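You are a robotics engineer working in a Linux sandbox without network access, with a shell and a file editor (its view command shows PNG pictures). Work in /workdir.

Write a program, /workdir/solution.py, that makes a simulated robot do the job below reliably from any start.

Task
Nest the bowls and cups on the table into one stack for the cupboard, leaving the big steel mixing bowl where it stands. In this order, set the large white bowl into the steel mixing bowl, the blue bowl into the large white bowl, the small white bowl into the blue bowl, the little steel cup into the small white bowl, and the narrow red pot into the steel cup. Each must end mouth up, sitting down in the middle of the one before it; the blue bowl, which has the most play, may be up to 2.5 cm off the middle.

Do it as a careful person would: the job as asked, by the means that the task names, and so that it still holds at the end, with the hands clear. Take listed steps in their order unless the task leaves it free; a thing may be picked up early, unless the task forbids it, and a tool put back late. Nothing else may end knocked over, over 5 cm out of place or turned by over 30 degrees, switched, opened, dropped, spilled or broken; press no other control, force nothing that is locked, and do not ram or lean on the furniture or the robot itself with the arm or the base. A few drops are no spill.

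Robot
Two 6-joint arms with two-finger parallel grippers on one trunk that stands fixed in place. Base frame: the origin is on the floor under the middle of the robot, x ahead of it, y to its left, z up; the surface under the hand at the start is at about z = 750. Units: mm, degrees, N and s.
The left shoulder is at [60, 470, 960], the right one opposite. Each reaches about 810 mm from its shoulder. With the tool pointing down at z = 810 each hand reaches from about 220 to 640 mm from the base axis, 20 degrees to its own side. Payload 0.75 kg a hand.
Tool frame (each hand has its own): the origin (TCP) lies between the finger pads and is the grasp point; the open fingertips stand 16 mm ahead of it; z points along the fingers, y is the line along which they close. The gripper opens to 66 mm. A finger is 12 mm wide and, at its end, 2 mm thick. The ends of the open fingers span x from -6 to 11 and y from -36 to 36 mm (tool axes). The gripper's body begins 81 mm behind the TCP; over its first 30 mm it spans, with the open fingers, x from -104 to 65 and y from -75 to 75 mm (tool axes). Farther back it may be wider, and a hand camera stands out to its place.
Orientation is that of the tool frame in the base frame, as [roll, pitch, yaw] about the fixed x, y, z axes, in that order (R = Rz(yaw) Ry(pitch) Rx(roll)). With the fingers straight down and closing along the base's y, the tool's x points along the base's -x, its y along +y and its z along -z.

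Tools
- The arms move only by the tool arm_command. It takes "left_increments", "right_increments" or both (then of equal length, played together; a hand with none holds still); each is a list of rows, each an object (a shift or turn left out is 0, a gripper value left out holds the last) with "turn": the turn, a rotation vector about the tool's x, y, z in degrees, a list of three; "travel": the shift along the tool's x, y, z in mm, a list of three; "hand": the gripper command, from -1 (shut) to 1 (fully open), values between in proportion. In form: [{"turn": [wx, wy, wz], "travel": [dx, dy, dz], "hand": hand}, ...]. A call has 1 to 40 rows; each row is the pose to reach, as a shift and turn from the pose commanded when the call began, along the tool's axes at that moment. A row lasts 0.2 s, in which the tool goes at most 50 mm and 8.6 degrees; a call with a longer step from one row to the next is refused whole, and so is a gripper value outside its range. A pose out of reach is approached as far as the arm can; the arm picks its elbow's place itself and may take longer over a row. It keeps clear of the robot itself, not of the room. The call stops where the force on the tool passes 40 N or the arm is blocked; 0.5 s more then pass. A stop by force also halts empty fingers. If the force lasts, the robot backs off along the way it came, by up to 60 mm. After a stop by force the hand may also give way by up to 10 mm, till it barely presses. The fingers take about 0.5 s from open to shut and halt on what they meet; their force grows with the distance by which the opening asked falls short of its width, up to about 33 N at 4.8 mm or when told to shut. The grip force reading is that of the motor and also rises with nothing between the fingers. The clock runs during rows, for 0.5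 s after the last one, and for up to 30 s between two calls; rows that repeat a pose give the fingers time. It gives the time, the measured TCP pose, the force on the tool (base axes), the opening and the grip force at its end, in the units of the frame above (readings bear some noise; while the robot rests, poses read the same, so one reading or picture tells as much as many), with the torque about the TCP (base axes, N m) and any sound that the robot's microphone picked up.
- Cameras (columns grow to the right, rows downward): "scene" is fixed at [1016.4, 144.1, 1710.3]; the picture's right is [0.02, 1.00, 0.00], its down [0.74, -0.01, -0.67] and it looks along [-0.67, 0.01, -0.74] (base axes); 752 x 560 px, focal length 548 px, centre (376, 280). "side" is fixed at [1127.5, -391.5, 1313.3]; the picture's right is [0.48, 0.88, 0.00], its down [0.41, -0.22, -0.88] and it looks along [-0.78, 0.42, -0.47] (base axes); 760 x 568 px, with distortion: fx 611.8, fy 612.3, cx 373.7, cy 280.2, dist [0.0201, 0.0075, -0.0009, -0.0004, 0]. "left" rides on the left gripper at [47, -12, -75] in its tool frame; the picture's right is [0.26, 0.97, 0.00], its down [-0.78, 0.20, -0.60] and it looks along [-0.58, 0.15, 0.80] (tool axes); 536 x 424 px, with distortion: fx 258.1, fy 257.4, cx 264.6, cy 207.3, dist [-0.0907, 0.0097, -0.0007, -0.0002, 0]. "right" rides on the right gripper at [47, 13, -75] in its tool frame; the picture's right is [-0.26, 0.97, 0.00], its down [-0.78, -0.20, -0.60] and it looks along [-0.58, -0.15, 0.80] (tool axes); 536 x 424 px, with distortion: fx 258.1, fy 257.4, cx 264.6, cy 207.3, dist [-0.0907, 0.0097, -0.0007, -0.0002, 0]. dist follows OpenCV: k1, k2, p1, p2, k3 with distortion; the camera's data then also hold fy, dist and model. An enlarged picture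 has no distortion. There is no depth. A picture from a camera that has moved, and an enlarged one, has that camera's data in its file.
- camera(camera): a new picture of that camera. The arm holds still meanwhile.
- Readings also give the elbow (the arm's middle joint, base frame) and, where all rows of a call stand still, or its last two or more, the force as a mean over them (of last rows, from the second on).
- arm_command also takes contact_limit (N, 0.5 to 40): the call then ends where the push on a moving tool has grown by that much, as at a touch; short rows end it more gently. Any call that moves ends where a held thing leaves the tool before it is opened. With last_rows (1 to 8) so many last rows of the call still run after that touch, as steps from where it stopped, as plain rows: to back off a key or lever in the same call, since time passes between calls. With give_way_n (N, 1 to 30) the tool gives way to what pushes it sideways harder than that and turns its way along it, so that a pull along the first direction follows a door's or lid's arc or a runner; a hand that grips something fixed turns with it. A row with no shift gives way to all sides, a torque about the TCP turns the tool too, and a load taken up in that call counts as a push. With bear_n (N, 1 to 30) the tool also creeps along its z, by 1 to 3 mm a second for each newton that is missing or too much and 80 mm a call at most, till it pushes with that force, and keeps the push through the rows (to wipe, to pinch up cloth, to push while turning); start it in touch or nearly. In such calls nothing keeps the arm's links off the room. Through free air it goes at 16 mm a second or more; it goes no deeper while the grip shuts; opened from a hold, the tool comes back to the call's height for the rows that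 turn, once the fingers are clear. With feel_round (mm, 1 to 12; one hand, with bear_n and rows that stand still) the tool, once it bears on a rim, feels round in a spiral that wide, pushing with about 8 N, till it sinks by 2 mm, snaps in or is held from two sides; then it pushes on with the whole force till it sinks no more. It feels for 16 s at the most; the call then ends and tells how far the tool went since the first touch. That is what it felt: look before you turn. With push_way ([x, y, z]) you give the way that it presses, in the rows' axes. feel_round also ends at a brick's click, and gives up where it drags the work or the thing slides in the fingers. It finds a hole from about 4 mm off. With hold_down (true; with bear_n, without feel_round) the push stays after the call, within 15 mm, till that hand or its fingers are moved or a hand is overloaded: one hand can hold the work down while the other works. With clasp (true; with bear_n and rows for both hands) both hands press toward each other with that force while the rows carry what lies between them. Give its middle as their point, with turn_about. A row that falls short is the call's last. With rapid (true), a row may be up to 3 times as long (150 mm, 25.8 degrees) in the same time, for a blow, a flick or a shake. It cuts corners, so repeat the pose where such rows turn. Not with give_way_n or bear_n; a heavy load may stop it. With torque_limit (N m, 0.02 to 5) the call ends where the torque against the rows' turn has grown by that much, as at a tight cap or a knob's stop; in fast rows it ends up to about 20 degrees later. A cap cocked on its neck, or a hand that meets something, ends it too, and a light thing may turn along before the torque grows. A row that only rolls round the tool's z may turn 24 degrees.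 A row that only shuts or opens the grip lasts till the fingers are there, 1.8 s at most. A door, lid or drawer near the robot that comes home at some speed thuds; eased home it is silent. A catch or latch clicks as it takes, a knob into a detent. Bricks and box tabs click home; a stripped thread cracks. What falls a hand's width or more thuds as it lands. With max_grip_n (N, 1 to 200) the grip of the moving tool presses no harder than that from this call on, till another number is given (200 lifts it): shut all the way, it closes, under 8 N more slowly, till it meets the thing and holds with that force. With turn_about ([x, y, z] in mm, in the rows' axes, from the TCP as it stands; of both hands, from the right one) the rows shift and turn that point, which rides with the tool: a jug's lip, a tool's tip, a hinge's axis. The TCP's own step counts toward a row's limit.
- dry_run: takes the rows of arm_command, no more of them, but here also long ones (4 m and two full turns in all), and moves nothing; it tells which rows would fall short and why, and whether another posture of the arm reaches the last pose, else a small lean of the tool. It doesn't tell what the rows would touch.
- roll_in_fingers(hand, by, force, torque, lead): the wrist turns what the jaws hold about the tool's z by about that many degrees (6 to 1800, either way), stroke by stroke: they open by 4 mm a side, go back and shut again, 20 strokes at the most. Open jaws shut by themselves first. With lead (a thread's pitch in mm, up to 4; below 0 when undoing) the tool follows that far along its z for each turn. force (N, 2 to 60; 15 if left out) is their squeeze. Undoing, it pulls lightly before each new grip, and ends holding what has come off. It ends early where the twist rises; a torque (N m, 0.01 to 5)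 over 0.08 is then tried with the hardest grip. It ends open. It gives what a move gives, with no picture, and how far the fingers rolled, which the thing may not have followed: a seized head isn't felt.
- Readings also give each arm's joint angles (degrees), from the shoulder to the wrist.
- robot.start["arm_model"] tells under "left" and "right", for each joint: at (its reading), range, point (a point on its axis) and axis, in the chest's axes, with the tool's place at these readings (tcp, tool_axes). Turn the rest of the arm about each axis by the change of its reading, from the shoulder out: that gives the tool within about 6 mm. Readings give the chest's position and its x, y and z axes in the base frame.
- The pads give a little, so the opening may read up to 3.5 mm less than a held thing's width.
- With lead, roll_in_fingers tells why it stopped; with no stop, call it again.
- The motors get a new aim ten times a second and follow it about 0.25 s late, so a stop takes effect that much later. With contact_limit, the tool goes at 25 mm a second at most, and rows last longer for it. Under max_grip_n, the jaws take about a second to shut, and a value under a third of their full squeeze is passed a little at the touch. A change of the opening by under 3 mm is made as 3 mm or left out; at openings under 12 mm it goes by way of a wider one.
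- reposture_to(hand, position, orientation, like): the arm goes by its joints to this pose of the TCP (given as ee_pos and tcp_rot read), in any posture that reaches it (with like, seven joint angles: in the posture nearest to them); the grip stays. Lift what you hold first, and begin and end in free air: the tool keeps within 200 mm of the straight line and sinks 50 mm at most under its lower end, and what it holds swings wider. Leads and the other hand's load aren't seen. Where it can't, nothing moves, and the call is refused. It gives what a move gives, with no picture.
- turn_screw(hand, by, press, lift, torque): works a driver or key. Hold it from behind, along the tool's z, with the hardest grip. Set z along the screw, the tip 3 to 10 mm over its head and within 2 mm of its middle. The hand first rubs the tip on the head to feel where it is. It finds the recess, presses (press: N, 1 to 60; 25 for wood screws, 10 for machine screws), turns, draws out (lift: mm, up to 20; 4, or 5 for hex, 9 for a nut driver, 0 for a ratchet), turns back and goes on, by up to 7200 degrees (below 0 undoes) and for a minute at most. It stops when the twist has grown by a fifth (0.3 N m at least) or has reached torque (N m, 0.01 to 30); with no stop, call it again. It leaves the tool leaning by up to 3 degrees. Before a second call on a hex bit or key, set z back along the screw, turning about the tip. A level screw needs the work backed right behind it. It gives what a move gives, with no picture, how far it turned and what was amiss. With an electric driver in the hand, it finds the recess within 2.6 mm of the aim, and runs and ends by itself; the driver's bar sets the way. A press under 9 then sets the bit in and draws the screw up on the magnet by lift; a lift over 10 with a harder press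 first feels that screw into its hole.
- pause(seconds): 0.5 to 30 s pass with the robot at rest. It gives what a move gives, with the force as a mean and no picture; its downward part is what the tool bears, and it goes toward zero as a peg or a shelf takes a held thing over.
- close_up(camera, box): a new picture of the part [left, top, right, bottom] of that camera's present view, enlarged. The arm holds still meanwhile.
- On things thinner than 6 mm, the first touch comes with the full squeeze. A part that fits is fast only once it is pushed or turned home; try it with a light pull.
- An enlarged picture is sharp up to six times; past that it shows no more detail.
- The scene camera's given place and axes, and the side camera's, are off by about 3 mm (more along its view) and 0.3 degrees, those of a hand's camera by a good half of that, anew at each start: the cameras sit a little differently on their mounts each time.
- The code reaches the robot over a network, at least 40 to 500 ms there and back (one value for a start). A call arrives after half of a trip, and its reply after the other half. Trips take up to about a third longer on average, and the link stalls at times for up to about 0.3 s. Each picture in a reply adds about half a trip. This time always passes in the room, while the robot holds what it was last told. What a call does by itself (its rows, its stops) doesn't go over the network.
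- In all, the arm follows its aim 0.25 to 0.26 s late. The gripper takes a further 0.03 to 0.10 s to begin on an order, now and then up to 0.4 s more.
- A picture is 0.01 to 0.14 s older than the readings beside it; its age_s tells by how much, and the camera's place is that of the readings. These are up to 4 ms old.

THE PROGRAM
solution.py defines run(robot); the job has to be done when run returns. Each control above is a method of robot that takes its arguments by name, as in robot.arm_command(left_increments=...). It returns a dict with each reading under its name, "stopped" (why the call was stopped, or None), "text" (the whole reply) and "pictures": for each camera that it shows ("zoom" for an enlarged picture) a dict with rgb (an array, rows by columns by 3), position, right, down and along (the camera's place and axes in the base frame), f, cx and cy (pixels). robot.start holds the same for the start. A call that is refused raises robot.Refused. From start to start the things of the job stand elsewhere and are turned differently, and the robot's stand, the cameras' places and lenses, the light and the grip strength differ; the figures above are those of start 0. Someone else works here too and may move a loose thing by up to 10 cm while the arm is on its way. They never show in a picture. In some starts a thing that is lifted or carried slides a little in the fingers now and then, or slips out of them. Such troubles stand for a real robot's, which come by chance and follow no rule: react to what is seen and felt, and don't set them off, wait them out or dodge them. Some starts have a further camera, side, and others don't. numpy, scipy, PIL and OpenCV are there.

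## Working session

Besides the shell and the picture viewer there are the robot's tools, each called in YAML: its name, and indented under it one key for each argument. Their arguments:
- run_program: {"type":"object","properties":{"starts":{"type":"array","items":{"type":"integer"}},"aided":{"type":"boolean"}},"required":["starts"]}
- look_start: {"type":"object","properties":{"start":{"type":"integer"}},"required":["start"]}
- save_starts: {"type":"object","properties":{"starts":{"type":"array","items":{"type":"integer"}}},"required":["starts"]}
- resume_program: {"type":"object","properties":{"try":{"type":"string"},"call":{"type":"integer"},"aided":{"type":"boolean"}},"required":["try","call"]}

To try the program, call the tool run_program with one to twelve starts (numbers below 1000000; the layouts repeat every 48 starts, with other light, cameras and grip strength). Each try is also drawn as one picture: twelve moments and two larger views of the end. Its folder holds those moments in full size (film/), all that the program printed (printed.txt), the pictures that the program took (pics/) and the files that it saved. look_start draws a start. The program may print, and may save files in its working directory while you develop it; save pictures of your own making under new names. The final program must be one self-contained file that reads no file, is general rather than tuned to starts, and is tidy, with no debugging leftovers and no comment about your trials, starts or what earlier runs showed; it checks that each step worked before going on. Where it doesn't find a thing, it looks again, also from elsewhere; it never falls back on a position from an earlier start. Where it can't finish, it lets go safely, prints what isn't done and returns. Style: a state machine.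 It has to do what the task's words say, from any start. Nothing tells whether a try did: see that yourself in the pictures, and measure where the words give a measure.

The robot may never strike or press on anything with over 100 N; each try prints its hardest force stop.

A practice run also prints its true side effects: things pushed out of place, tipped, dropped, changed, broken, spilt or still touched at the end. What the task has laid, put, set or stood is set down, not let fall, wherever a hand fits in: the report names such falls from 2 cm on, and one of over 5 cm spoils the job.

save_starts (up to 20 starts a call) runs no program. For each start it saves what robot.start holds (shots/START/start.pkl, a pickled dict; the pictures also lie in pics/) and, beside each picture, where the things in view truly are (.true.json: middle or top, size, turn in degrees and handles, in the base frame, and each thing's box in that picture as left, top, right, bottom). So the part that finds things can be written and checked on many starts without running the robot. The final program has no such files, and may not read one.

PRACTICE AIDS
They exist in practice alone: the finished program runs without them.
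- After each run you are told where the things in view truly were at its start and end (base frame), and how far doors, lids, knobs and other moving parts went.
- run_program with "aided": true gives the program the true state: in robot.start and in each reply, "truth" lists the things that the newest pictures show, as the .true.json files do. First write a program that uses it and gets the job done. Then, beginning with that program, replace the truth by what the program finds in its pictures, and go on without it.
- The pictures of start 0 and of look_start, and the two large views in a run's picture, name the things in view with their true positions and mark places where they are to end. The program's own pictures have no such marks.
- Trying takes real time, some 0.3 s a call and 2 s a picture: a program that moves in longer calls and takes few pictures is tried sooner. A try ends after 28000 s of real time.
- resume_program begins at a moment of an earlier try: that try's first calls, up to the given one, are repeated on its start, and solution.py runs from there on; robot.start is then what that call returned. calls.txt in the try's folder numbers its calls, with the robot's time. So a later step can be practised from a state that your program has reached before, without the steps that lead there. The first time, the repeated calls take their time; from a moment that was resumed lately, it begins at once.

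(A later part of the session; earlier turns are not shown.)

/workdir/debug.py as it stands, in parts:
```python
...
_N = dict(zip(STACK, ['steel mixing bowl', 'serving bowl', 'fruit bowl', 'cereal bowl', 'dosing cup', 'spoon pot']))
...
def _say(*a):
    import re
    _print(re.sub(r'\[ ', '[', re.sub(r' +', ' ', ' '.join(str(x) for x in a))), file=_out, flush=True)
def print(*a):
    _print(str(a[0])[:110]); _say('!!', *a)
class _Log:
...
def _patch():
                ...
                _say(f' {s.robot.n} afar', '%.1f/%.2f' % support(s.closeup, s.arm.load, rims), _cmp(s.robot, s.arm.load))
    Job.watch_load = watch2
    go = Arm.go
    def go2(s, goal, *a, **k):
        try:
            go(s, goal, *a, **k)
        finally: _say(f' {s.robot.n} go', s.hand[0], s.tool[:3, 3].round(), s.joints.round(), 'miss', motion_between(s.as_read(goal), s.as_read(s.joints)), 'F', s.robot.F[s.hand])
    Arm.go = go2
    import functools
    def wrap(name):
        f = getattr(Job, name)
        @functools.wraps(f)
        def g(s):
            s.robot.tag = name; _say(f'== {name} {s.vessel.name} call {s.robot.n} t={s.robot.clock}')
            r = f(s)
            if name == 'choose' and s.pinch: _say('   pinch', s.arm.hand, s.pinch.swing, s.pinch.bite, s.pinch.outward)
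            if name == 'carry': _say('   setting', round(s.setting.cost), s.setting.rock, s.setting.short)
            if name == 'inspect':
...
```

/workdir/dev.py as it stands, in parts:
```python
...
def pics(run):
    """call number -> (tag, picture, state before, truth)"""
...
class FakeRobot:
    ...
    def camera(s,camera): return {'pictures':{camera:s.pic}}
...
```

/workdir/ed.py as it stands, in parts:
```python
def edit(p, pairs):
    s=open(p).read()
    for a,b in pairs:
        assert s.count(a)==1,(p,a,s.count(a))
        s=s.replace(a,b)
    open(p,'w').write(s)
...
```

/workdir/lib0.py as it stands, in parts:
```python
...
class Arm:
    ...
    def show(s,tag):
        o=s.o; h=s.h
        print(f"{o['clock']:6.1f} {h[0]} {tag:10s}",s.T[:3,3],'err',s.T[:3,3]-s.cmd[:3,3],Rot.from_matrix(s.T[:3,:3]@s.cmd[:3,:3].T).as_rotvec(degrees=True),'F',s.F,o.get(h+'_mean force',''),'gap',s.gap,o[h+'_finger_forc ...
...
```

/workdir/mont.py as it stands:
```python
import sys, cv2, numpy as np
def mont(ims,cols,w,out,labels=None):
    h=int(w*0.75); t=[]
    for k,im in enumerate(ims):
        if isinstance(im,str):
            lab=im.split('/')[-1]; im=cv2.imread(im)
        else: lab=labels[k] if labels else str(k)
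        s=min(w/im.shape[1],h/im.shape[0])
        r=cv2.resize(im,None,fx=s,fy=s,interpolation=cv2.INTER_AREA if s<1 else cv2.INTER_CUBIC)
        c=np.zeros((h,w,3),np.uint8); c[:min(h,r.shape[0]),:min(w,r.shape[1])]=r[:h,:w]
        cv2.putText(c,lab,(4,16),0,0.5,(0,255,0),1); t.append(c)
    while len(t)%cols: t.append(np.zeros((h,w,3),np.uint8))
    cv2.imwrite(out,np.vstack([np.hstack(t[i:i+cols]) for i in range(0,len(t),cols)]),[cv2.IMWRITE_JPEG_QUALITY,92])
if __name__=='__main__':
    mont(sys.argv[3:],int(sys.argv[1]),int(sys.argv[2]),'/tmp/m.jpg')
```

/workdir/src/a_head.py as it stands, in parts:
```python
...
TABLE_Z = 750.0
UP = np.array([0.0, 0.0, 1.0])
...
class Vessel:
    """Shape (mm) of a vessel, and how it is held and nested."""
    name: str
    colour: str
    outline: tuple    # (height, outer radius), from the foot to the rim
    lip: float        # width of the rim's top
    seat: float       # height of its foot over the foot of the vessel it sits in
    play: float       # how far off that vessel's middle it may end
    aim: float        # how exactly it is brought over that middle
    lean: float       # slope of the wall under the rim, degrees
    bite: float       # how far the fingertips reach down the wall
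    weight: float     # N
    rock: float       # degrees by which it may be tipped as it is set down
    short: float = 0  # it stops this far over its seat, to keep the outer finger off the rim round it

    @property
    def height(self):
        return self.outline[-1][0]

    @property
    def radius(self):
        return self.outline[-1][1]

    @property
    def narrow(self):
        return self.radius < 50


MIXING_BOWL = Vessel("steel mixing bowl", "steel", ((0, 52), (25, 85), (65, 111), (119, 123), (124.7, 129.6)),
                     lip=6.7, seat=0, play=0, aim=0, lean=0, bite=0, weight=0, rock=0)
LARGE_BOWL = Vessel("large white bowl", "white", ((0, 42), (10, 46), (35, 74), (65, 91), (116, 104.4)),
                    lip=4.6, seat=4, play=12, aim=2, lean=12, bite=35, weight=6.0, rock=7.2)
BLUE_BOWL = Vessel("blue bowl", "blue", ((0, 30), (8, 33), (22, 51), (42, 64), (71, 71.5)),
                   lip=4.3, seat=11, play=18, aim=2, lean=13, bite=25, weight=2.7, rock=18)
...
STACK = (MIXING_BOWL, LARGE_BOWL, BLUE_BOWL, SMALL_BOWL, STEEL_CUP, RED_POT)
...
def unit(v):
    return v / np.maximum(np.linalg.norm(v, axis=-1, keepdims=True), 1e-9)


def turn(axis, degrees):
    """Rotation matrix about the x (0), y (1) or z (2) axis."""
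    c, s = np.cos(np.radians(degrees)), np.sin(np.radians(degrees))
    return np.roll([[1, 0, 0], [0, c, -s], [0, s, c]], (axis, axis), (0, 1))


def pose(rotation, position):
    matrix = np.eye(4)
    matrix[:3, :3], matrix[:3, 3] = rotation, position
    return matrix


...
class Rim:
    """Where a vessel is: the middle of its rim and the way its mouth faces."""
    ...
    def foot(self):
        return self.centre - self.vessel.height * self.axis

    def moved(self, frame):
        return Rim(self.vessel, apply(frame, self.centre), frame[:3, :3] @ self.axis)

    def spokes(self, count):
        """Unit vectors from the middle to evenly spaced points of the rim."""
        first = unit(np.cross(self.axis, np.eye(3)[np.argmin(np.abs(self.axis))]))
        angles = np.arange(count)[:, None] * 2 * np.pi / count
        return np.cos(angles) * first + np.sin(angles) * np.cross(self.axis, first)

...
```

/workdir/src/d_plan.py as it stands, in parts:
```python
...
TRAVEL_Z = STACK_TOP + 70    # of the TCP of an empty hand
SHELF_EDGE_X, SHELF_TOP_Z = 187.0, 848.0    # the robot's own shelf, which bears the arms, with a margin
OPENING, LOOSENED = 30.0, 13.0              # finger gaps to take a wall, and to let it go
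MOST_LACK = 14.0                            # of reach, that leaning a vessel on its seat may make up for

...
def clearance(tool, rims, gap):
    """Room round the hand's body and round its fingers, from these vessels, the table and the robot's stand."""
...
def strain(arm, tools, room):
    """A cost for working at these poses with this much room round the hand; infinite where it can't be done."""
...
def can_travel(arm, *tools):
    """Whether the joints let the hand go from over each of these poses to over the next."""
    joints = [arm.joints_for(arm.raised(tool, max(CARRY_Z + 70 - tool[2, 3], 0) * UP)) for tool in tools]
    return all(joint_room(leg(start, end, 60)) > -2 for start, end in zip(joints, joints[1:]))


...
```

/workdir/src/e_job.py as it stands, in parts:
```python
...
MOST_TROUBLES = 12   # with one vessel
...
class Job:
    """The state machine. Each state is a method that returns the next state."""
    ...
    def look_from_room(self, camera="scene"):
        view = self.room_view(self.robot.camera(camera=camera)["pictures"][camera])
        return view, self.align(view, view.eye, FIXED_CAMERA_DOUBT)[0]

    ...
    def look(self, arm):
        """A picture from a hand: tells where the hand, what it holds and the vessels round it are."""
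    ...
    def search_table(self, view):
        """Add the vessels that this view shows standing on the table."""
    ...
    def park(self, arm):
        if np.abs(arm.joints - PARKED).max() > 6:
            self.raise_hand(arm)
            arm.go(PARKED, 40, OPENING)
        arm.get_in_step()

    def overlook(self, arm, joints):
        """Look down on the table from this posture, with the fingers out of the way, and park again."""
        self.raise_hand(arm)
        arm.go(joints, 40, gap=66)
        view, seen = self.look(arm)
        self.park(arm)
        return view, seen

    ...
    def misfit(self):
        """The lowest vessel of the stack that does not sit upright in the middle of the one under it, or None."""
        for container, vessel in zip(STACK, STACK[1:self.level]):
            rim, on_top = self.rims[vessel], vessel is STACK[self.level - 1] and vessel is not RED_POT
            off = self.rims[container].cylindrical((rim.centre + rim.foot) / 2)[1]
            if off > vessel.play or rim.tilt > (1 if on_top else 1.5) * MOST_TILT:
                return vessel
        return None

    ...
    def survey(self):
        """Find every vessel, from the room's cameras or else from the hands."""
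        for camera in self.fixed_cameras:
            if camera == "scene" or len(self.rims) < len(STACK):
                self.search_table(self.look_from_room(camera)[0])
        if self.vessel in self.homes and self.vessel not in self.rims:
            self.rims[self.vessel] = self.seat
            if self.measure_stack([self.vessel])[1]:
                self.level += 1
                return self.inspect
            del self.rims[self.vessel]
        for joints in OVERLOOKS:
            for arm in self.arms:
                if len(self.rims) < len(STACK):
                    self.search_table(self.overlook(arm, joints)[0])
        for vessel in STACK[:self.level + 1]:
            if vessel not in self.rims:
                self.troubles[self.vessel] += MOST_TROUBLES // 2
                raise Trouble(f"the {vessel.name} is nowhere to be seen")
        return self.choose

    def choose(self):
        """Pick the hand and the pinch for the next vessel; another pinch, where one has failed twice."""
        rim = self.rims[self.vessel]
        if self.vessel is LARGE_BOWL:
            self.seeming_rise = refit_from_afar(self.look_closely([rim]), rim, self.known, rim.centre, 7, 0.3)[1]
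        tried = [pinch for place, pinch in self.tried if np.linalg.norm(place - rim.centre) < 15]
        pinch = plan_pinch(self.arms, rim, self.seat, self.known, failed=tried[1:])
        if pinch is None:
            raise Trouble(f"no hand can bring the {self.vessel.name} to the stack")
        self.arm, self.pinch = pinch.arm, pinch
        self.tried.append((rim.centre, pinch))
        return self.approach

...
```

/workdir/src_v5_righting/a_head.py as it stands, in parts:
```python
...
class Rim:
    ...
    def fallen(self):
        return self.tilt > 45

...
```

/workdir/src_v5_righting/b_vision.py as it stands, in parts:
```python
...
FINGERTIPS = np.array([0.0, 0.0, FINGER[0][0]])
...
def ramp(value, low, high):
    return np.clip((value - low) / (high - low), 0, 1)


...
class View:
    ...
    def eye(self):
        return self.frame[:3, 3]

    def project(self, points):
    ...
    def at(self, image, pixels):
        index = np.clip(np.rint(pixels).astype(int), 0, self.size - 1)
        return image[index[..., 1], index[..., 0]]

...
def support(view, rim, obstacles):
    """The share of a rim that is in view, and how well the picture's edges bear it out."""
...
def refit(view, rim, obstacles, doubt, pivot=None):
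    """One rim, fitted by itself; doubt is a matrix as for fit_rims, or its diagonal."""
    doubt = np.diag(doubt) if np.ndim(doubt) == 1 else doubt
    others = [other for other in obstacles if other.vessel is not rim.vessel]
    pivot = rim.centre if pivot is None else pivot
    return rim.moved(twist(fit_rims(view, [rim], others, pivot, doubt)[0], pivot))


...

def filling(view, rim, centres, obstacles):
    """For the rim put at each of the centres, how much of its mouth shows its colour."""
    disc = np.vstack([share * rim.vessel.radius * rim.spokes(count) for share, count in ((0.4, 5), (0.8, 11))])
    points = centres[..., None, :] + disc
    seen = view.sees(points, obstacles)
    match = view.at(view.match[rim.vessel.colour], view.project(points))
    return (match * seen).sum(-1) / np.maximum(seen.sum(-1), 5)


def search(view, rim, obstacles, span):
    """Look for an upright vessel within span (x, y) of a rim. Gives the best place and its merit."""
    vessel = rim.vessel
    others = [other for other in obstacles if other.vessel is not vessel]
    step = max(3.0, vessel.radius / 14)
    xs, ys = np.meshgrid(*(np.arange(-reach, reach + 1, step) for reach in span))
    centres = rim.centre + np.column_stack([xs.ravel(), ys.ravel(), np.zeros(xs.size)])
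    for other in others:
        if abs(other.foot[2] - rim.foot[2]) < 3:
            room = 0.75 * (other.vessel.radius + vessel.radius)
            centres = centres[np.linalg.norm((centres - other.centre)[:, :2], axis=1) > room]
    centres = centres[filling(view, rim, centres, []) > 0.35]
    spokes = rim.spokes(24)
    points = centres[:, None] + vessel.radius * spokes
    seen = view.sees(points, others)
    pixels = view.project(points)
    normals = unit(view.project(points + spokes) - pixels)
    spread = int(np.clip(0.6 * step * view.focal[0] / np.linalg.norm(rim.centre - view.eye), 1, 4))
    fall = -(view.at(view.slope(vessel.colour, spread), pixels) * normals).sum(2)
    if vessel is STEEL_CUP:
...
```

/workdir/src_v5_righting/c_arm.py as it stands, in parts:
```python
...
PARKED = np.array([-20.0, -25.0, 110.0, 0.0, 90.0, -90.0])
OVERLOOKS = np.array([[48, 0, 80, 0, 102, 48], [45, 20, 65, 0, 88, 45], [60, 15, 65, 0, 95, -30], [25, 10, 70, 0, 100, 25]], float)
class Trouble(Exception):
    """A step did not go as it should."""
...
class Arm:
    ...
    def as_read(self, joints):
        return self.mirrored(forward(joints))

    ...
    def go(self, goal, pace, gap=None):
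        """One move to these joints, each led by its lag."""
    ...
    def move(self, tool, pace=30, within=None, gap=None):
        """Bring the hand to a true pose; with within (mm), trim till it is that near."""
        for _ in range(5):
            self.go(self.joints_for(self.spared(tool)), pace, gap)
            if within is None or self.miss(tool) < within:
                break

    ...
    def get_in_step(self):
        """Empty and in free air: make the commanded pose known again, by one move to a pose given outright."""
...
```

View /tmp/m.jpg

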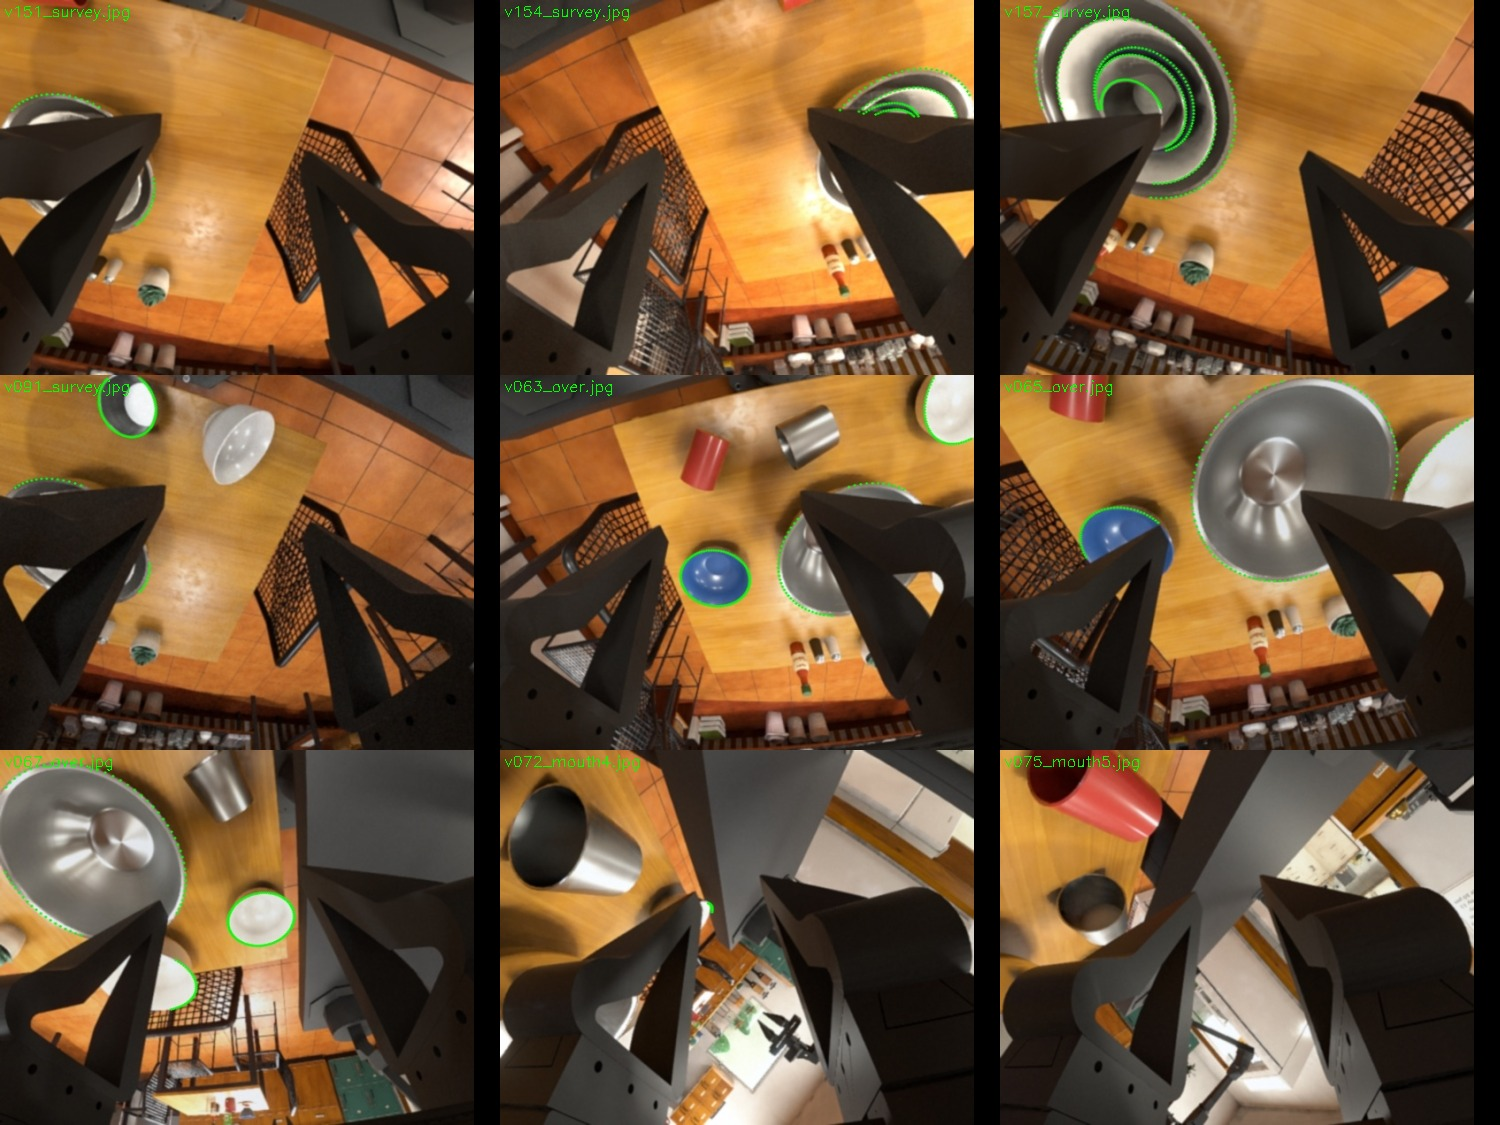

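```bash
cd /workdir && ls runs/02[78]_start*/v*foot* runs/02[78]_start*/v*mouth* | tr '\n' ' '; python3 - <<'EOF'
from dev import *
for run,names in (('runs/028_start13',['dosing cup','grinder cup','spoon pot']),('runs/029_start29',['spoon pot']),('runs/029_start36',['cereal bowl','bowl'])):
    P=pics(run); T={}
    for n in sorted(k for k in P if isinstance(k,int)):
        for t in P[n][3] or []: T[t['name']]=(n,t)
    for nm in names: print(run,T[nm])
EOF
python3 mont.py 3 420 $(ls runs/02[78]_start*/v*foot* runs/028_start2*/v*mouth* | head -5) runs/029_start29/v166_survey.jpg
```

```text
runs/027_start25/v074_mouth5.jpg runs/027_start25/v077_foot5.jpg runs/027_start28/v057_mouth5.jpg runs/027_start28/v060_foot5.jpg runs/028_start13/v072_mouth4.jpg runs/028_start13/v075_mouth5.jpg runs/028_start23/v076_mouth5.jpg runs/028_start23/v079_foot5.jpg runs/028_start28/v081_mouth5.jpg runs/028_start28/v085_foot5.jpg runs/028_start13 (75, {'name': 'dosing cup', 'centre': [285.0, -101.0, 786.0], 'size': [80.0, 76.0, 75.0], 'yaw': 9.0, 'tilt': 87, 'foot_top_z': [734.0, 838.0]})
runs/028_start13 (75, {'name': 'grinder cup', 'top': [275.0, -69.0, 784.0], 'size': [47.0, 47.0], 'yaw': 9.0})
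runs/028_start13 (75, {'name': 'spoon pot', 'centre': [291.0, -274.0, 780.0], 'size': [64.0, 61.0, 85.0], 'yaw': -122.0, 'tilt': 90, 'foot_top_z': [740.0, 820.0]})
runs/029_start29 (202, {'name': 'spoon pot', 'centre': [210.0, -85.0, 780.0], 'size': [64.0, 61.0, 85.0], 'yaw': 5.0, 'tilt': 90, 'foot_top_z': [740.0, 820.0]})
runs/029_start36 (142, {'name': 'cereal bowl', 'centre': [294.0, 208.0, 793.0], 'size': [128.0, 122.0, 69.0], 'yaw': 140.0, 'tilt': 53, 'foot_top_z': [703.0, 883.0]})
runs/029_start36 (142, {'name': 'bowl', 'top': [288.0, 190.0, 779.0], 'size': [48.0, 48.0], 'yaw': 140.0})
```

View /tmp/m.jpg

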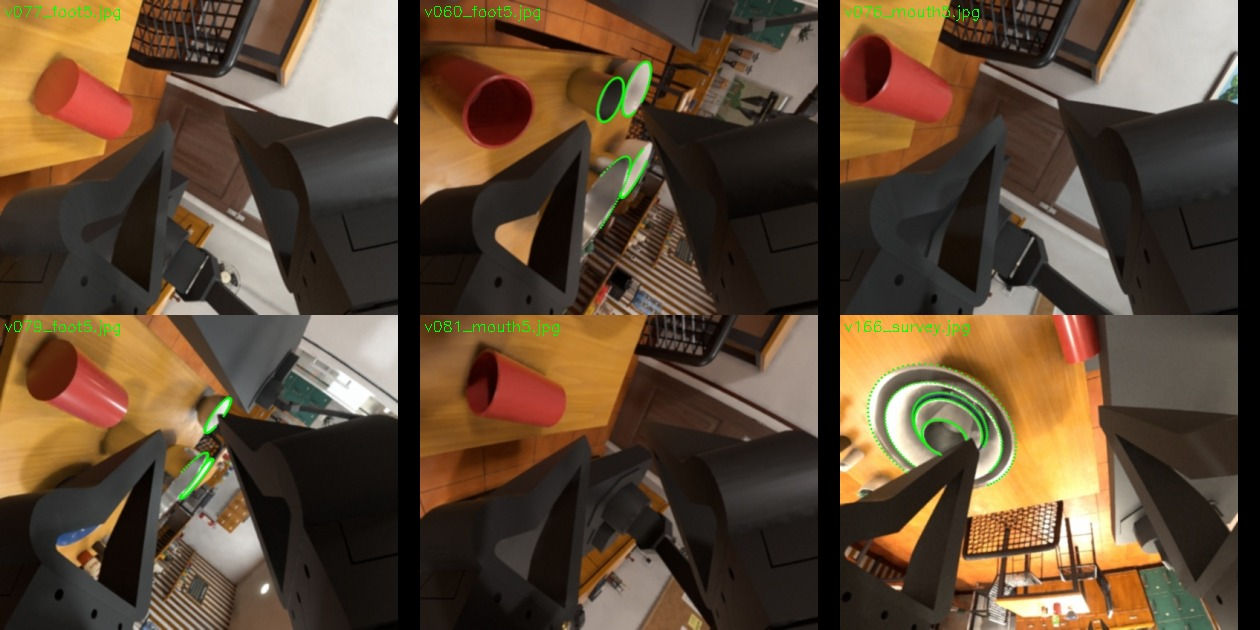

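```bash
cd /workdir && cp -r src src_v6 && python3 - <<'EOF'
from ed import *
edit('src/a_head.py',[('''        return self.radius < 50

''','''        return self.radius < 50

    def rim_height(self, tilt):
        """How high the middle of the rim is over the table when the vessel rests on it at this tilt."""
        cosine, sine = np.cos(np.radians(tilt)), np.sin(np.radians(tilt))
        return max((self.height - level) * cosine + radius * sine for level, radius in self.outline)

'''),
('''    def moved(self, frame):''','''    @property
    def middle(self):
        return (self.centre + self.foot) / 2

    def moved(self, frame):'''),
])
edit('src/b_vision.py',[
('''def filling(view, rim, centres, obstacles):
    """For the rim put at each of the centres, how much of its mouth shows its colour."""
    disc = np.vstack([share * rim.vessel.radius * rim.spokes(count) for share, count in ((0.4, 5), (0.8, 11))])
    points = centres[..., None, :] + disc
''','''def disc(rim, rings=(0.4, 0.8)):
    """Points on rings, at these shares of the rim's radius from its middle."""
    return np.vstack([share * rim.vessel.radius * rim.spokes(int(14 * share)) for share in rings])


def filling(view, rim, centres, obstacles, rings=(0.4, 0.8)):
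    """For the rim put at each of the centres, how much of its mouth shows its colour."""
    points = centres[..., None, :] + disc(rim, rings)
'''),
('''def search(view, rim, obstacles, span):
    """Look for an upright vessel within span (x, y) of a rim. Gives the best place and its merit."""
    vessel = rim.vessel
    others = [other for other in obstacles if other.vessel is not vessel]
    step = max(3.0, vessel.radius / 14)
    xs, ys = np.meshgrid(*(np.arange(-reach, reach + 1, step) for reach in span))
    centres = rim.centre + np.column_stack([xs.ravel(), ys.ravel(), np.zeros(xs.size)])
    for other in others:
        if abs(other.foot[2] - rim.foot[2]) < 3:
            room = 0.75 * (other.vessel.radius + vessel.radius)
            centres = centres[np.linalg.norm((centres - other.centre)[:, :2], axis=1) > room]
''','''def free_centres(rim, others, span, step):
    """A grid of places within span (x, y) of the rim, save those that other vessels take up."""
    xs, ys = np.meshgrid(*(np.arange(-reach, reach + 1, step) for reach in span))
    centres = rim.centre + np.column_stack([xs.ravel(), ys.ravel(), np.zeros(xs.size)])
    for other in others:
        if abs(other.foot[2] - rim.foot[2]) < 3:
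            room = 0.75 * (other.vessel.radius + rim.vessel.radius)
            centres = centres[np.linalg.norm((centres - other.centre)[:, :2], axis=1) > room]
    return centres


def search(view, rim, obstacles, span):
    """Look for an upright vessel within span (x, y) of a rim. Gives the best place and its merit."""
    vessel = rim.vessel
    others = [other for other in obstacles if other.vessel is not vessel]
    step = max(3.0, vessel.radius / 14)
    centres = free_centres(rim, others, span, step)
'''),
])
open('src/b_vision.py','a').write('''

def search_patch(view, rim, others, span):
    """Look for a patch of a vessel's colour and size within span of its upright rim. Gives its place and merit."""
    vessel = rim.vessel
    places = free_centres(rim, others, (span, span), 5) - (vessel.height - 45) * UP
    round_it = np.hypot(1, vessel.height / vessel.radius / 2) * np.array([1.1, 1.35])
    merits = filling(view, rim, places, others, (0.3, 0.6, 0.9)) - filling(view, rim, places, others, round_it)
    near = np.linalg.norm(places - places[np.argmax(merits)], axis=1) < vessel.radius
    return places[near & (merits > merits.max() - 0.1)].mean(0), merits.max()


def lying(vessel, place, heading, tilt):
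    """The rim of a vessel that rests on the table at this tilt."""
    axis = turn(2, heading) @ turn(1, tilt) @ UP
    return Rim(vessel, np.r_[(place + vessel.height / 2 * axis)[:2], TABLE_Z + vessel.rim_height(tilt)], axis)


def refit_lying(view, rim, others):
    """The rim of a vessel on its side, and how surely it is a mouth: a foot would show as an evenly shaded disc."""
    vessel = rim.vessel
    for spread in (9, 3):
        tilt = 0 if vessel.narrow else spread
        rim = refit(view, rim, others, [spread, spread, 1, tilt, tilt, spread], rim.middle)
    share, borne = support(view, rim, others)
    light = view.at(view.shade["light"], view.project(rim.centre + disc(rim, (0.3, 0.5, 0.7, 0.75))))
    hollow = ramp(light.std() / (light.mean() + 10), 0.02, 0.2) if vessel.narrow else 1
    facing = ramp(rim.axis @ unit(view.eye - rim.centre), 0.2, 0.45)
    return rim, float(borne * ramp(share, 0.2, 0.7) * ramp(filling(view, rim, rim.centre, others), 0.3, 0.8) * hollow * facing)


def search_mouth(view, vessel, place, others):
    """Look for the mouth of a vessel that lies on its side at this place. Gives its rim and merit."""
    guesses = [lying(vessel, place, heading, tilt) for heading in range(0, 360, 20)
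               for tilt in ([90 - vessel.lean] if vessel.narrow else [35, 60])]
    fits = [refit_lying(view, rim, others) for rim in guesses if rim.axis @ unit(view.eye - rim.centre) > 0.25]
    return max(fits, key=lambda fit: fit[1], default=(None, 0.0))
''')
open('src/d_plan.py','a').write('''

def pointing(heading, slant, fingertips, reverse=False):
    """A tool pose that slants back toward this heading, with its camera on that side or, if reverse, on the other."""
    rotation = turn(2, heading) @ turn(1, slant) @ turn(0, 180) @ turn(2, 180 * reverse)
    return pose(rotation, fingertips - rotation @ FINGERTIPS)


def easiest(options, others, gap):
    """Of these (cost, arm, tool poses), the arm and poses with the least cost and strain, or None."""
    totals = [cost + strain(arm, tools, np.min([clearance(tool, others, gap) for tool in tools], axis=0))
              for cost, arm, tools in options]
    ranked = [options[index][1:] for index in np.argsort(totals) if np.isfinite(totals[index])]
    return next(((arm, tools) for arm, tools in ranked if can_travel(arm, arm.as_read(PARKED), tools[0])), None)


def plan_view(arms, place, heading, others):
    """The arm, and its one pose, from which to look at a place on the table from this side."""
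    back = turn(2, heading)[:, 0]
    options = [(cost, arm, [pointing(heading, slant, np.r_[(place + distance * back)[:2], TRAVEL_Z - 16])])
               for arm in arms for cost, slant, distance in ((0, 25, 60), (8, 12, 85), (16, 0, 110))]
    return easiest(options, others, WIDE_OPEN)


def plan_tipping(arms, rim, others):
    """The arm, and its poses, whose fingertips push the top of a fallen vessel's rim back till it rolls onto its foot."""
    vessel, ahead = rim.vessel, unit(rim.axis * [1, 1, 0])
    heading, tilts = np.degrees(np.arctan2(ahead[1], ahead[0])), np.linspace(rim.tilt, 12, 7)
    heights = np.array([vessel.rim_height(tilt) + vessel.radius * np.sin(np.radians(tilt)) for tilt in tilts])
    rolled = np.r_[0, np.cumsum((heights[1:] + heights[:-1]) / 2 * np.radians(tilts[0] - tilts[1]))]
    top = (rim.centre - vessel.radius * rim.axis[2] * ahead) * [1, 1, 0] + (TABLE_Z - TIPPING_DEPTH) * UP
    way = [top - back * ahead + height * UP for back, height in zip(rolled, heights)]
    way = [way[0] + 12 * ahead + rise * UP for rise in (TRAVEL_Z - 16 - way[0][2], TIPPING_DEPTH + 15, 0)] + way
    options = [((30 - slant) / 2 + 10 * reverse, arm,
                [pointing(heading, slant, tips + (9 - 0.25 * slant) * ahead, reverse) for tips in way])
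               for arm in arms for slant in (30, 20, 10, 0) for reverse in (False, True)]
    return easiest(options, others, LOOSENED)
''')
edit('src/d_plan.py',[('''OPENING, LOOSENED = 30.0, 13.0              # finger gaps to take a wall, and to let it go
''','''WIDE_OPEN, OPENING, LOOSENED = 66, 30, 13   # finger gaps: to look past them, to take a wall, to let it go
TIPPING_DEPTH = 20.0                        # of the fingertips under the top of a rim that they push
''')])
edit('src/e_job.py',[
('arm.go(joints, 40, gap=66)','arm.go(joints, 40, WIDE_OPEN)'),
('(rim.centre + rim.foot) / 2','rim.middle'),
('''            del self.rims[self.vessel]
        for joints in OVERLOOKS:
            for arm in self.arms:
                if len(self.rims) < len(STACK):
                    self.search_table(self.overlook(arm, joints)[0])
''','''            del self.rims[self.vessel]
        for joints in OVERLOOKS:
            for arm in self.arms:
                if len(self.rims) < len(STACK):
                    self.search_table(self.overlook(arm, joints)[0])
        if self.vessel in self.homes and self.vessel not in self.rims:
            return self.seek
'''),
('''    def choose(self):''','''    def seek(self):
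        """Look from all sides for a vessel that has fallen over, and find which way its mouth faces."""
        vessel, home = self.vessel, self.homes[self.vessel]
        place, clearest, fits = home.middle, 0.4, [(None, 0.5)]
        for heading in range(0, 360, 60):
            plan = plan_view(self.arms, place, heading, self.known)
            if plan:
                self.arm, (tool,) = plan
                self.arm.move(tool, pace=40, gap=WIDE_OPEN)
                view = self.look(self.arm)[0]
                self.park(self.arm)
                patch, merit = search_patch(view, home, self.known, 300)
                if merit > clearest:
                    place, clearest = patch, merit
                fits.append(search_mouth(view, vessel, place, self.known))
        rim = max(fits, key=lambda fit: fit[1])[0]
        if rim is None:
            self.troubles[vessel] += MOST_TROUBLES // 2
            raise Trouble(f"the mouth of the {vessel.name} is nowhere to be seen")
        self.fallen = rim
        return self.stand_up

    def stand_up(self):
        """Roll the fallen vessel back onto its foot."""
        rim = self.fallen
        plan = plan_tipping(self.arms, rim, self.known)
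        if plan is None:
            raise Trouble(f"no hand can stand the {self.vessel.name} up")
        self.arm, tools = plan
        arm, shift = self.arm, np.eye(4)
        for tool in tools[:2]:
            arm.move(shift @ tool, pace=30, gap=OPENING)
            found, merit = refit_lying(self.look(arm)[0], rim, self.known)
            if merit > 0.5:
                shift = pose(np.eye(3), found.centre - rim.centre)
        arm.move(shift @ tools[2], pace=8, within=2.5, gap=LOOSENED)
        for tool in tools[3:]:
            arm.move(shift @ tool, pace=5)
        self.park(arm)
        return self.survey

    def choose(self):'''),
])
EOF
cat > exp9.py <<'EOF'

def _resumed(robot):
    start = dict(robot.pause(seconds=0.5)); start['pictures'] = {c: robot.camera(camera=c)['pictures'][c] for c in ('scene', 'left', 'right')}
    class R:
        def __getattr__(s, n): return getattr(robot, n)
    r = R(); r.start = start
    return _Log(r)

def run(robot):
    job = Job(_resumed(robot)); job.search_table(job.scene)
    for arm in job.arms:
        arm.get_in_step(); job.search_table(job.overlook(arm, OVERLOOKS[0])[0])
    T = job.robot.T
    for vessel in STACK[::-1]:
        t = T.get((_N[vessel], True))
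        if t and t['tilt'] > 30:
            job.rims.pop(vessel, None); job.level = STACK.index(vessel)
            job.homes[vessel] = Rim(vessel, np.r_[np.array(t['centre'][:2]) + [25, -40], 750 + vessel.height], UP)
            try:
                job.seek(); _print(vessel.name, job.fallen.middle, job.fallen.axis.round(2) * 100, t['centre'])
                job.stand_up()
            except Trouble as e:
                print(e); job.park(job.arm)
            job.look_from_room(); _print(T[_N[vessel], True])
EOF
python3 - <<'EOF'
from ed import *
edit('/workdir/debug.py',[("""    import functools
""","""    def spy(name, show):
        f = globals()[name]
        def g(*a, **k):
            t = _time.process_time(); r = f(*a, **k); _say('     ', name, show(r), f'{_time.process_time() - t:.1f}s'); return r
        globals()[name] = g
    spy('search_patch', lambda r: f'{r[0]} {r[1]:.2f}')
    spy('search_mouth', lambda r: r[0] and f'{r[0].middle} h {np.degrees(np.arctan2(r[0].axis[1], r[0].axis[0])):.0f} tilt {r[0].tilt:.0f} {r[1]:.2f}')
    spy('plan_tipping', lambda r: r and f'{r[0].hand} z {r[1][0][:3, 2] * 100} x {r[1][0][:3, 0] * 100}')
    import functools
""")])
EOF
./build.sh dev exp9.py; tail -2 runs/028_start13/calls.txt;  grep -n reposture runs/029_start36/calls.txt runs/029_start29/calls.txt
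```

```text
1653 solution.py
75 179.0 s camera
76 183.6 s arm_command
runs/029_start36/calls.txt:4:4 12.7 s reposture_to
runs/029_start36/calls.txt:8:8 21.4 s reposture_to
runs/029_start36/calls.txt:84:84 156.6 s reposture_to
runs/029_start29/calls.txt:4:4 8.4 s reposture_to
runs/029_start29/calls.txt:8:8 17.0 s reposture_to
runs/029_start29/calls.txt:144:144 256.9 s reposture_to
```

resume_program:
  try: "028_start13"
  call: 76
  aided: true

```text
start 13: the program ran to its end; ended at 310 s after 46 calls; force stops 0; side effects: grinder cup tipped; picture: runs/030_start13/film.png
truly, at the start (base frame, mm): serving bowl middle [520.0, 210.0, 808.0], turned -90.0 degrees; mixing bowl top [480.0, -50.0, 754.0], turned -90.0 degrees; fruit bowl middle [500.0, -300.0, 786.0], turned -90.0 degrees; serving bowl top [520.0, 210.0, 761.0], turned -90.0 degrees; cereal bowl middle [260.0, 133.0, 785.0], turned 95.0 degrees; fruit bowl top [500.0, -300.0, 761.0], turned -90.0 degrees; dosing cup middle [269.0, -81.0, 788.0], turned 115.0 degrees; bowl top [260.0, 133.0, 761.0], turned 95.0 degrees; spoon pot middle [246.0, -270.0, 793.0], turned -120.0 degrees; grinder cup top [269.0, -81.0, 754.0], turned 115.0 degrees; steel mixing bowl middle [480.0, -50.0, 812.0], turned -90.0 degrees
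truly, at the end (base frame, mm): serving bowl middle [520.0, 210.0, 808.0], turned -90.0 degrees; mixing bowl top [480.0, -50.0, 754.0], turned -90.0 degrees; fruit bowl middle [517.0, -306.0, 786.0], turned -88.0 degrees; serving bowl top [520.0, 210.0, 761.0], turned -90.0 degrees; cereal bowl middle [260.0, 133.0, 785.0], turned 95.0 degrees; fruit bowl top [517.0, -306.0, 761.0], turned -88.0 degrees; dosing cup middle [285.0, -101.0, 786.0], turned 9.0 degrees; bowl top [260.0, 133.0, 761.0], turned 95.0 degrees; spoon pot middle [214.0, -230.0, 793.0], turned -34.0 degrees; grinder cup top [275.0, -69.0, 784.0], turned 9.0 degrees
red pot [ 292.1 -266.9  779.4] [ 84. -55.   3.] [291.0, -274.0, 780.0]
{'name': 'spoon pot', 'centre': [214.0, -230.0, 793.0], 'size': [64.0, 61.0, 85.0], 'yaw': -34.0, 'tilt': 0, 'foot_top_z': [750.0, 835.0]}
the mouth of the steel cup is nowhere to be seen
{'name': 'dosing cup', 'centre': [285.0, -101.0, 786.0], 'size': [80.0, 76.0, 75.0], 'yaw': 9.0, 'tilt': 87, 'foot_top_z': [734.0, 838.0]}
```

```bash
cd /workdir && cut -c1-170 runs/030_start13/dbg.txt | grep -v "1088\.\|108[0-9]\.\]" | tail -52; python3 mont.py 4 380 $(ls runs/030_start13/v*.jpg | tail -n +3 | head -12)
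```

```text
 2 go l [292. 210. 1113.] [48. 0. 80. 0. 102. 48.] miss [-1.6 -1.4 0.9 -0.2 0.2 -0.2] F 17
 3 look l corr [8. 5.9 -4.1 1. -0.3 -1.7] 0:0.2/1.00 1:0.8/1.00 3:0.6/1.00 4:0.6/0.04 0.7s
 6 go r [294. -211. 1112.] [48. 0. 80. 0. 102. 48.] miss [0.4 0.4 -0.1 0.1 0.1 0. ] F 18
 7 look r corr [-0.2 1.1 4.2 1.5 3.2 3.7] 0:0.5/0.78 2:1.0/1.00 3:0.4/1.00 4:1.0/0.09 0.6s
== seek red pot call 8 t=207.8
 9 go r [383. -315. 944.] [22. 17. 93. 6. 91. -157.] miss [0.4 -0.9 0.9 0.1 -0.3 0.3] F 14
 10 look r corr [0.5 -1.3 2.6 1.5 -0.1 -1.6] 3:0.4/1.00 4:1.0/0.21 0.2s
 search_patch [302.6 -272.9 795. ] 0.87 2.7s
 search_mouth [292.1 -266.9 779.4] h -33 tilt 88 0.64 0.7s
 12 go r [235. -271. 943.] [69. -20. 139. -32. 54. 86.] miss [-1.1 2.2 0.1 0.3 -0.1 0.1] F 5
 13 look r corr [-0.7 -2.1 -0.1 -1.7 -0.1 0.7] 2:1.0/1.00 4:0.8/0.20 0.3s
 search_patch [299.2 -275.5 795. ] 0.84 2.2s
 search_mouth [321.1 -278.7 781.5] h 178 tilt 88 0.12 0.4s
 15 go r [269. -331. 944.] [23. -29. 145. 19. 45. -47.] miss [0.1 -0.2 0.7 -0.2 0.2 0.2] F 8
 16 look r corr [1.5 2.1 -1.2 0.9 1.1 0.3] 0:1.0/0.78 1:0.9/0.97 2:0.4/1.00 4:0.5/0.12 0.3s
 search_patch [294.6 -271.7 795. ] 0.88 2.4s
 search_mouth [301.6 -256.6 781.6] h -83 tilt 88 0.07 0.6s
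 18 go r [329. -331. 942.] [14. -3. 122. 21. 69. -114.] miss [1.1 -1.6 -1.5 -0.1 -0.2 0.2] F 7
 19 look r corr [2.9 -2.6 -0.1 0.1 0. 0.1] 0:0.1/1.00 2:0.2/1.00 3:0.9/1.00 4:0.6/0.26 0.3s
 20 go r [303. -543. 1090.] [-20. -25. 110. 0. 90. -90.] miss [-0.1 0.3 0.5 0.1 0.1 -0.2] F 9
 search_patch [295.2 -272.2 795. ] 0.78 2.5s
 search_mouth [298.2 -267.8 779. ] h -32 tilt 88 0.43 0.4s
== stand_up red pot call 20 t=252.2
 plan_tipping right z [-41.8 27.5 -86.6] x [72.4 -47.6 -50. ] 0.1s
 21 go r [346. -302. 943.] [19. 8. 108. 19. 82. -131.] miss [0.6 -0.4 0.9 0.2 -0.3 -0.1] F 14
 22 look r corr [-0.3 -0.9 -0.4 0.1 0.1 -0. ] 0:0.2/0.83 4:0.7/0.18 0.2s
 23 go r [345. -301. 842.] [20. 20. 114. 21. 66. -138.] miss [0.1 0.9 -0.8 0.2 0.1 0. ] F 6
 24 look r corr [0. 0. 0. 0. 0. 0.] 0.1s
 25 go r [349. -304. 807.] [19. 25. 114. 21. 61. -141.] miss [0.7 -0.9 0.5 -0.3 0. -0. ] F 6
 26 go r [339. -296. 807.] [21. 25. 116. 22. 60. -141.] miss [0.8 0.8 0.3 0.1 -0.1 0.6] F 15
 27 go r [325. -288. 824.] [23. 21. 118. 23. 60. -138.] miss [-0.1 0. 0.2 0.1 -0.1 -0.1] F 15
 28 go r [310. -277. 836.] [25. 18. 120. 24. 61. -136.] miss [1.5 -0.3 -0.3 -0. -0.1 -0.1] F 16
 29 go r [293. -265. 846.] [28. 15. 122. 25. 60. -134.] miss [2.4 0.2 0.8 0.2 -0. -0. ] F 14
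 30 go r [273. -250. 853.] [32. 12. 125. 28. 58. -132.] miss [1.9 2.8 5.1 1. -0.8 -0.4] F 15
 31 go r [251. -240. 845.] [36. 12. 127. 29. 56. -129.] miss [-0.8 0.1 -0.6 -0.2 -0. -0.1] F 10
 32 go r [238. -227. 846.] [39. 11. 128. 31. 54. -128.] miss [4.5 0.3 6.6 0.5 -0.3 -0.6] F 27
 33 go r [235. -225. 941.] [40. -1. 121. 25. 71. -117.] miss [-3.3 1.8 -3.5 -0.6 0.2 1.5] F 9
== seek steel cup call 35 t=285.4
 36 go r [374. -139. 942.] [42. 33. 68. 12. 96. -136.] miss [-2.9 2.2 -1.5 0.2 -0. 0.6] F 3
 37 look r corr [0.5 1.2 -0.6 -0.5 -0.1 -0.2] 0:0.2/0.77 3:0.5/0.93 0.2s
 search_patch [168.6 -403.5 795. ] 0.84 1.7s
 search_mouth [159.7 -404. 787.6] h 83 tilt 87 0.02 0.8s
 39 go r [213. -479. 943.] [-14. -34. 145. 5. 75. -134.] miss [0.3 0.8 -1. 0.1 0. 0.3] F 11
 40 look r corr [-1.6 0.3 0.5 0.3 0.1 0.2] 3:0.2/1.00 0.1s
 search_patch [248.5 33. 795. ] 0.54 1.6s
 search_mouth [156.6 -389.7 787.8] h -51 tilt 87 0.18 0.5s
!! the mouth of the steel cup is nowhere to be seen
```

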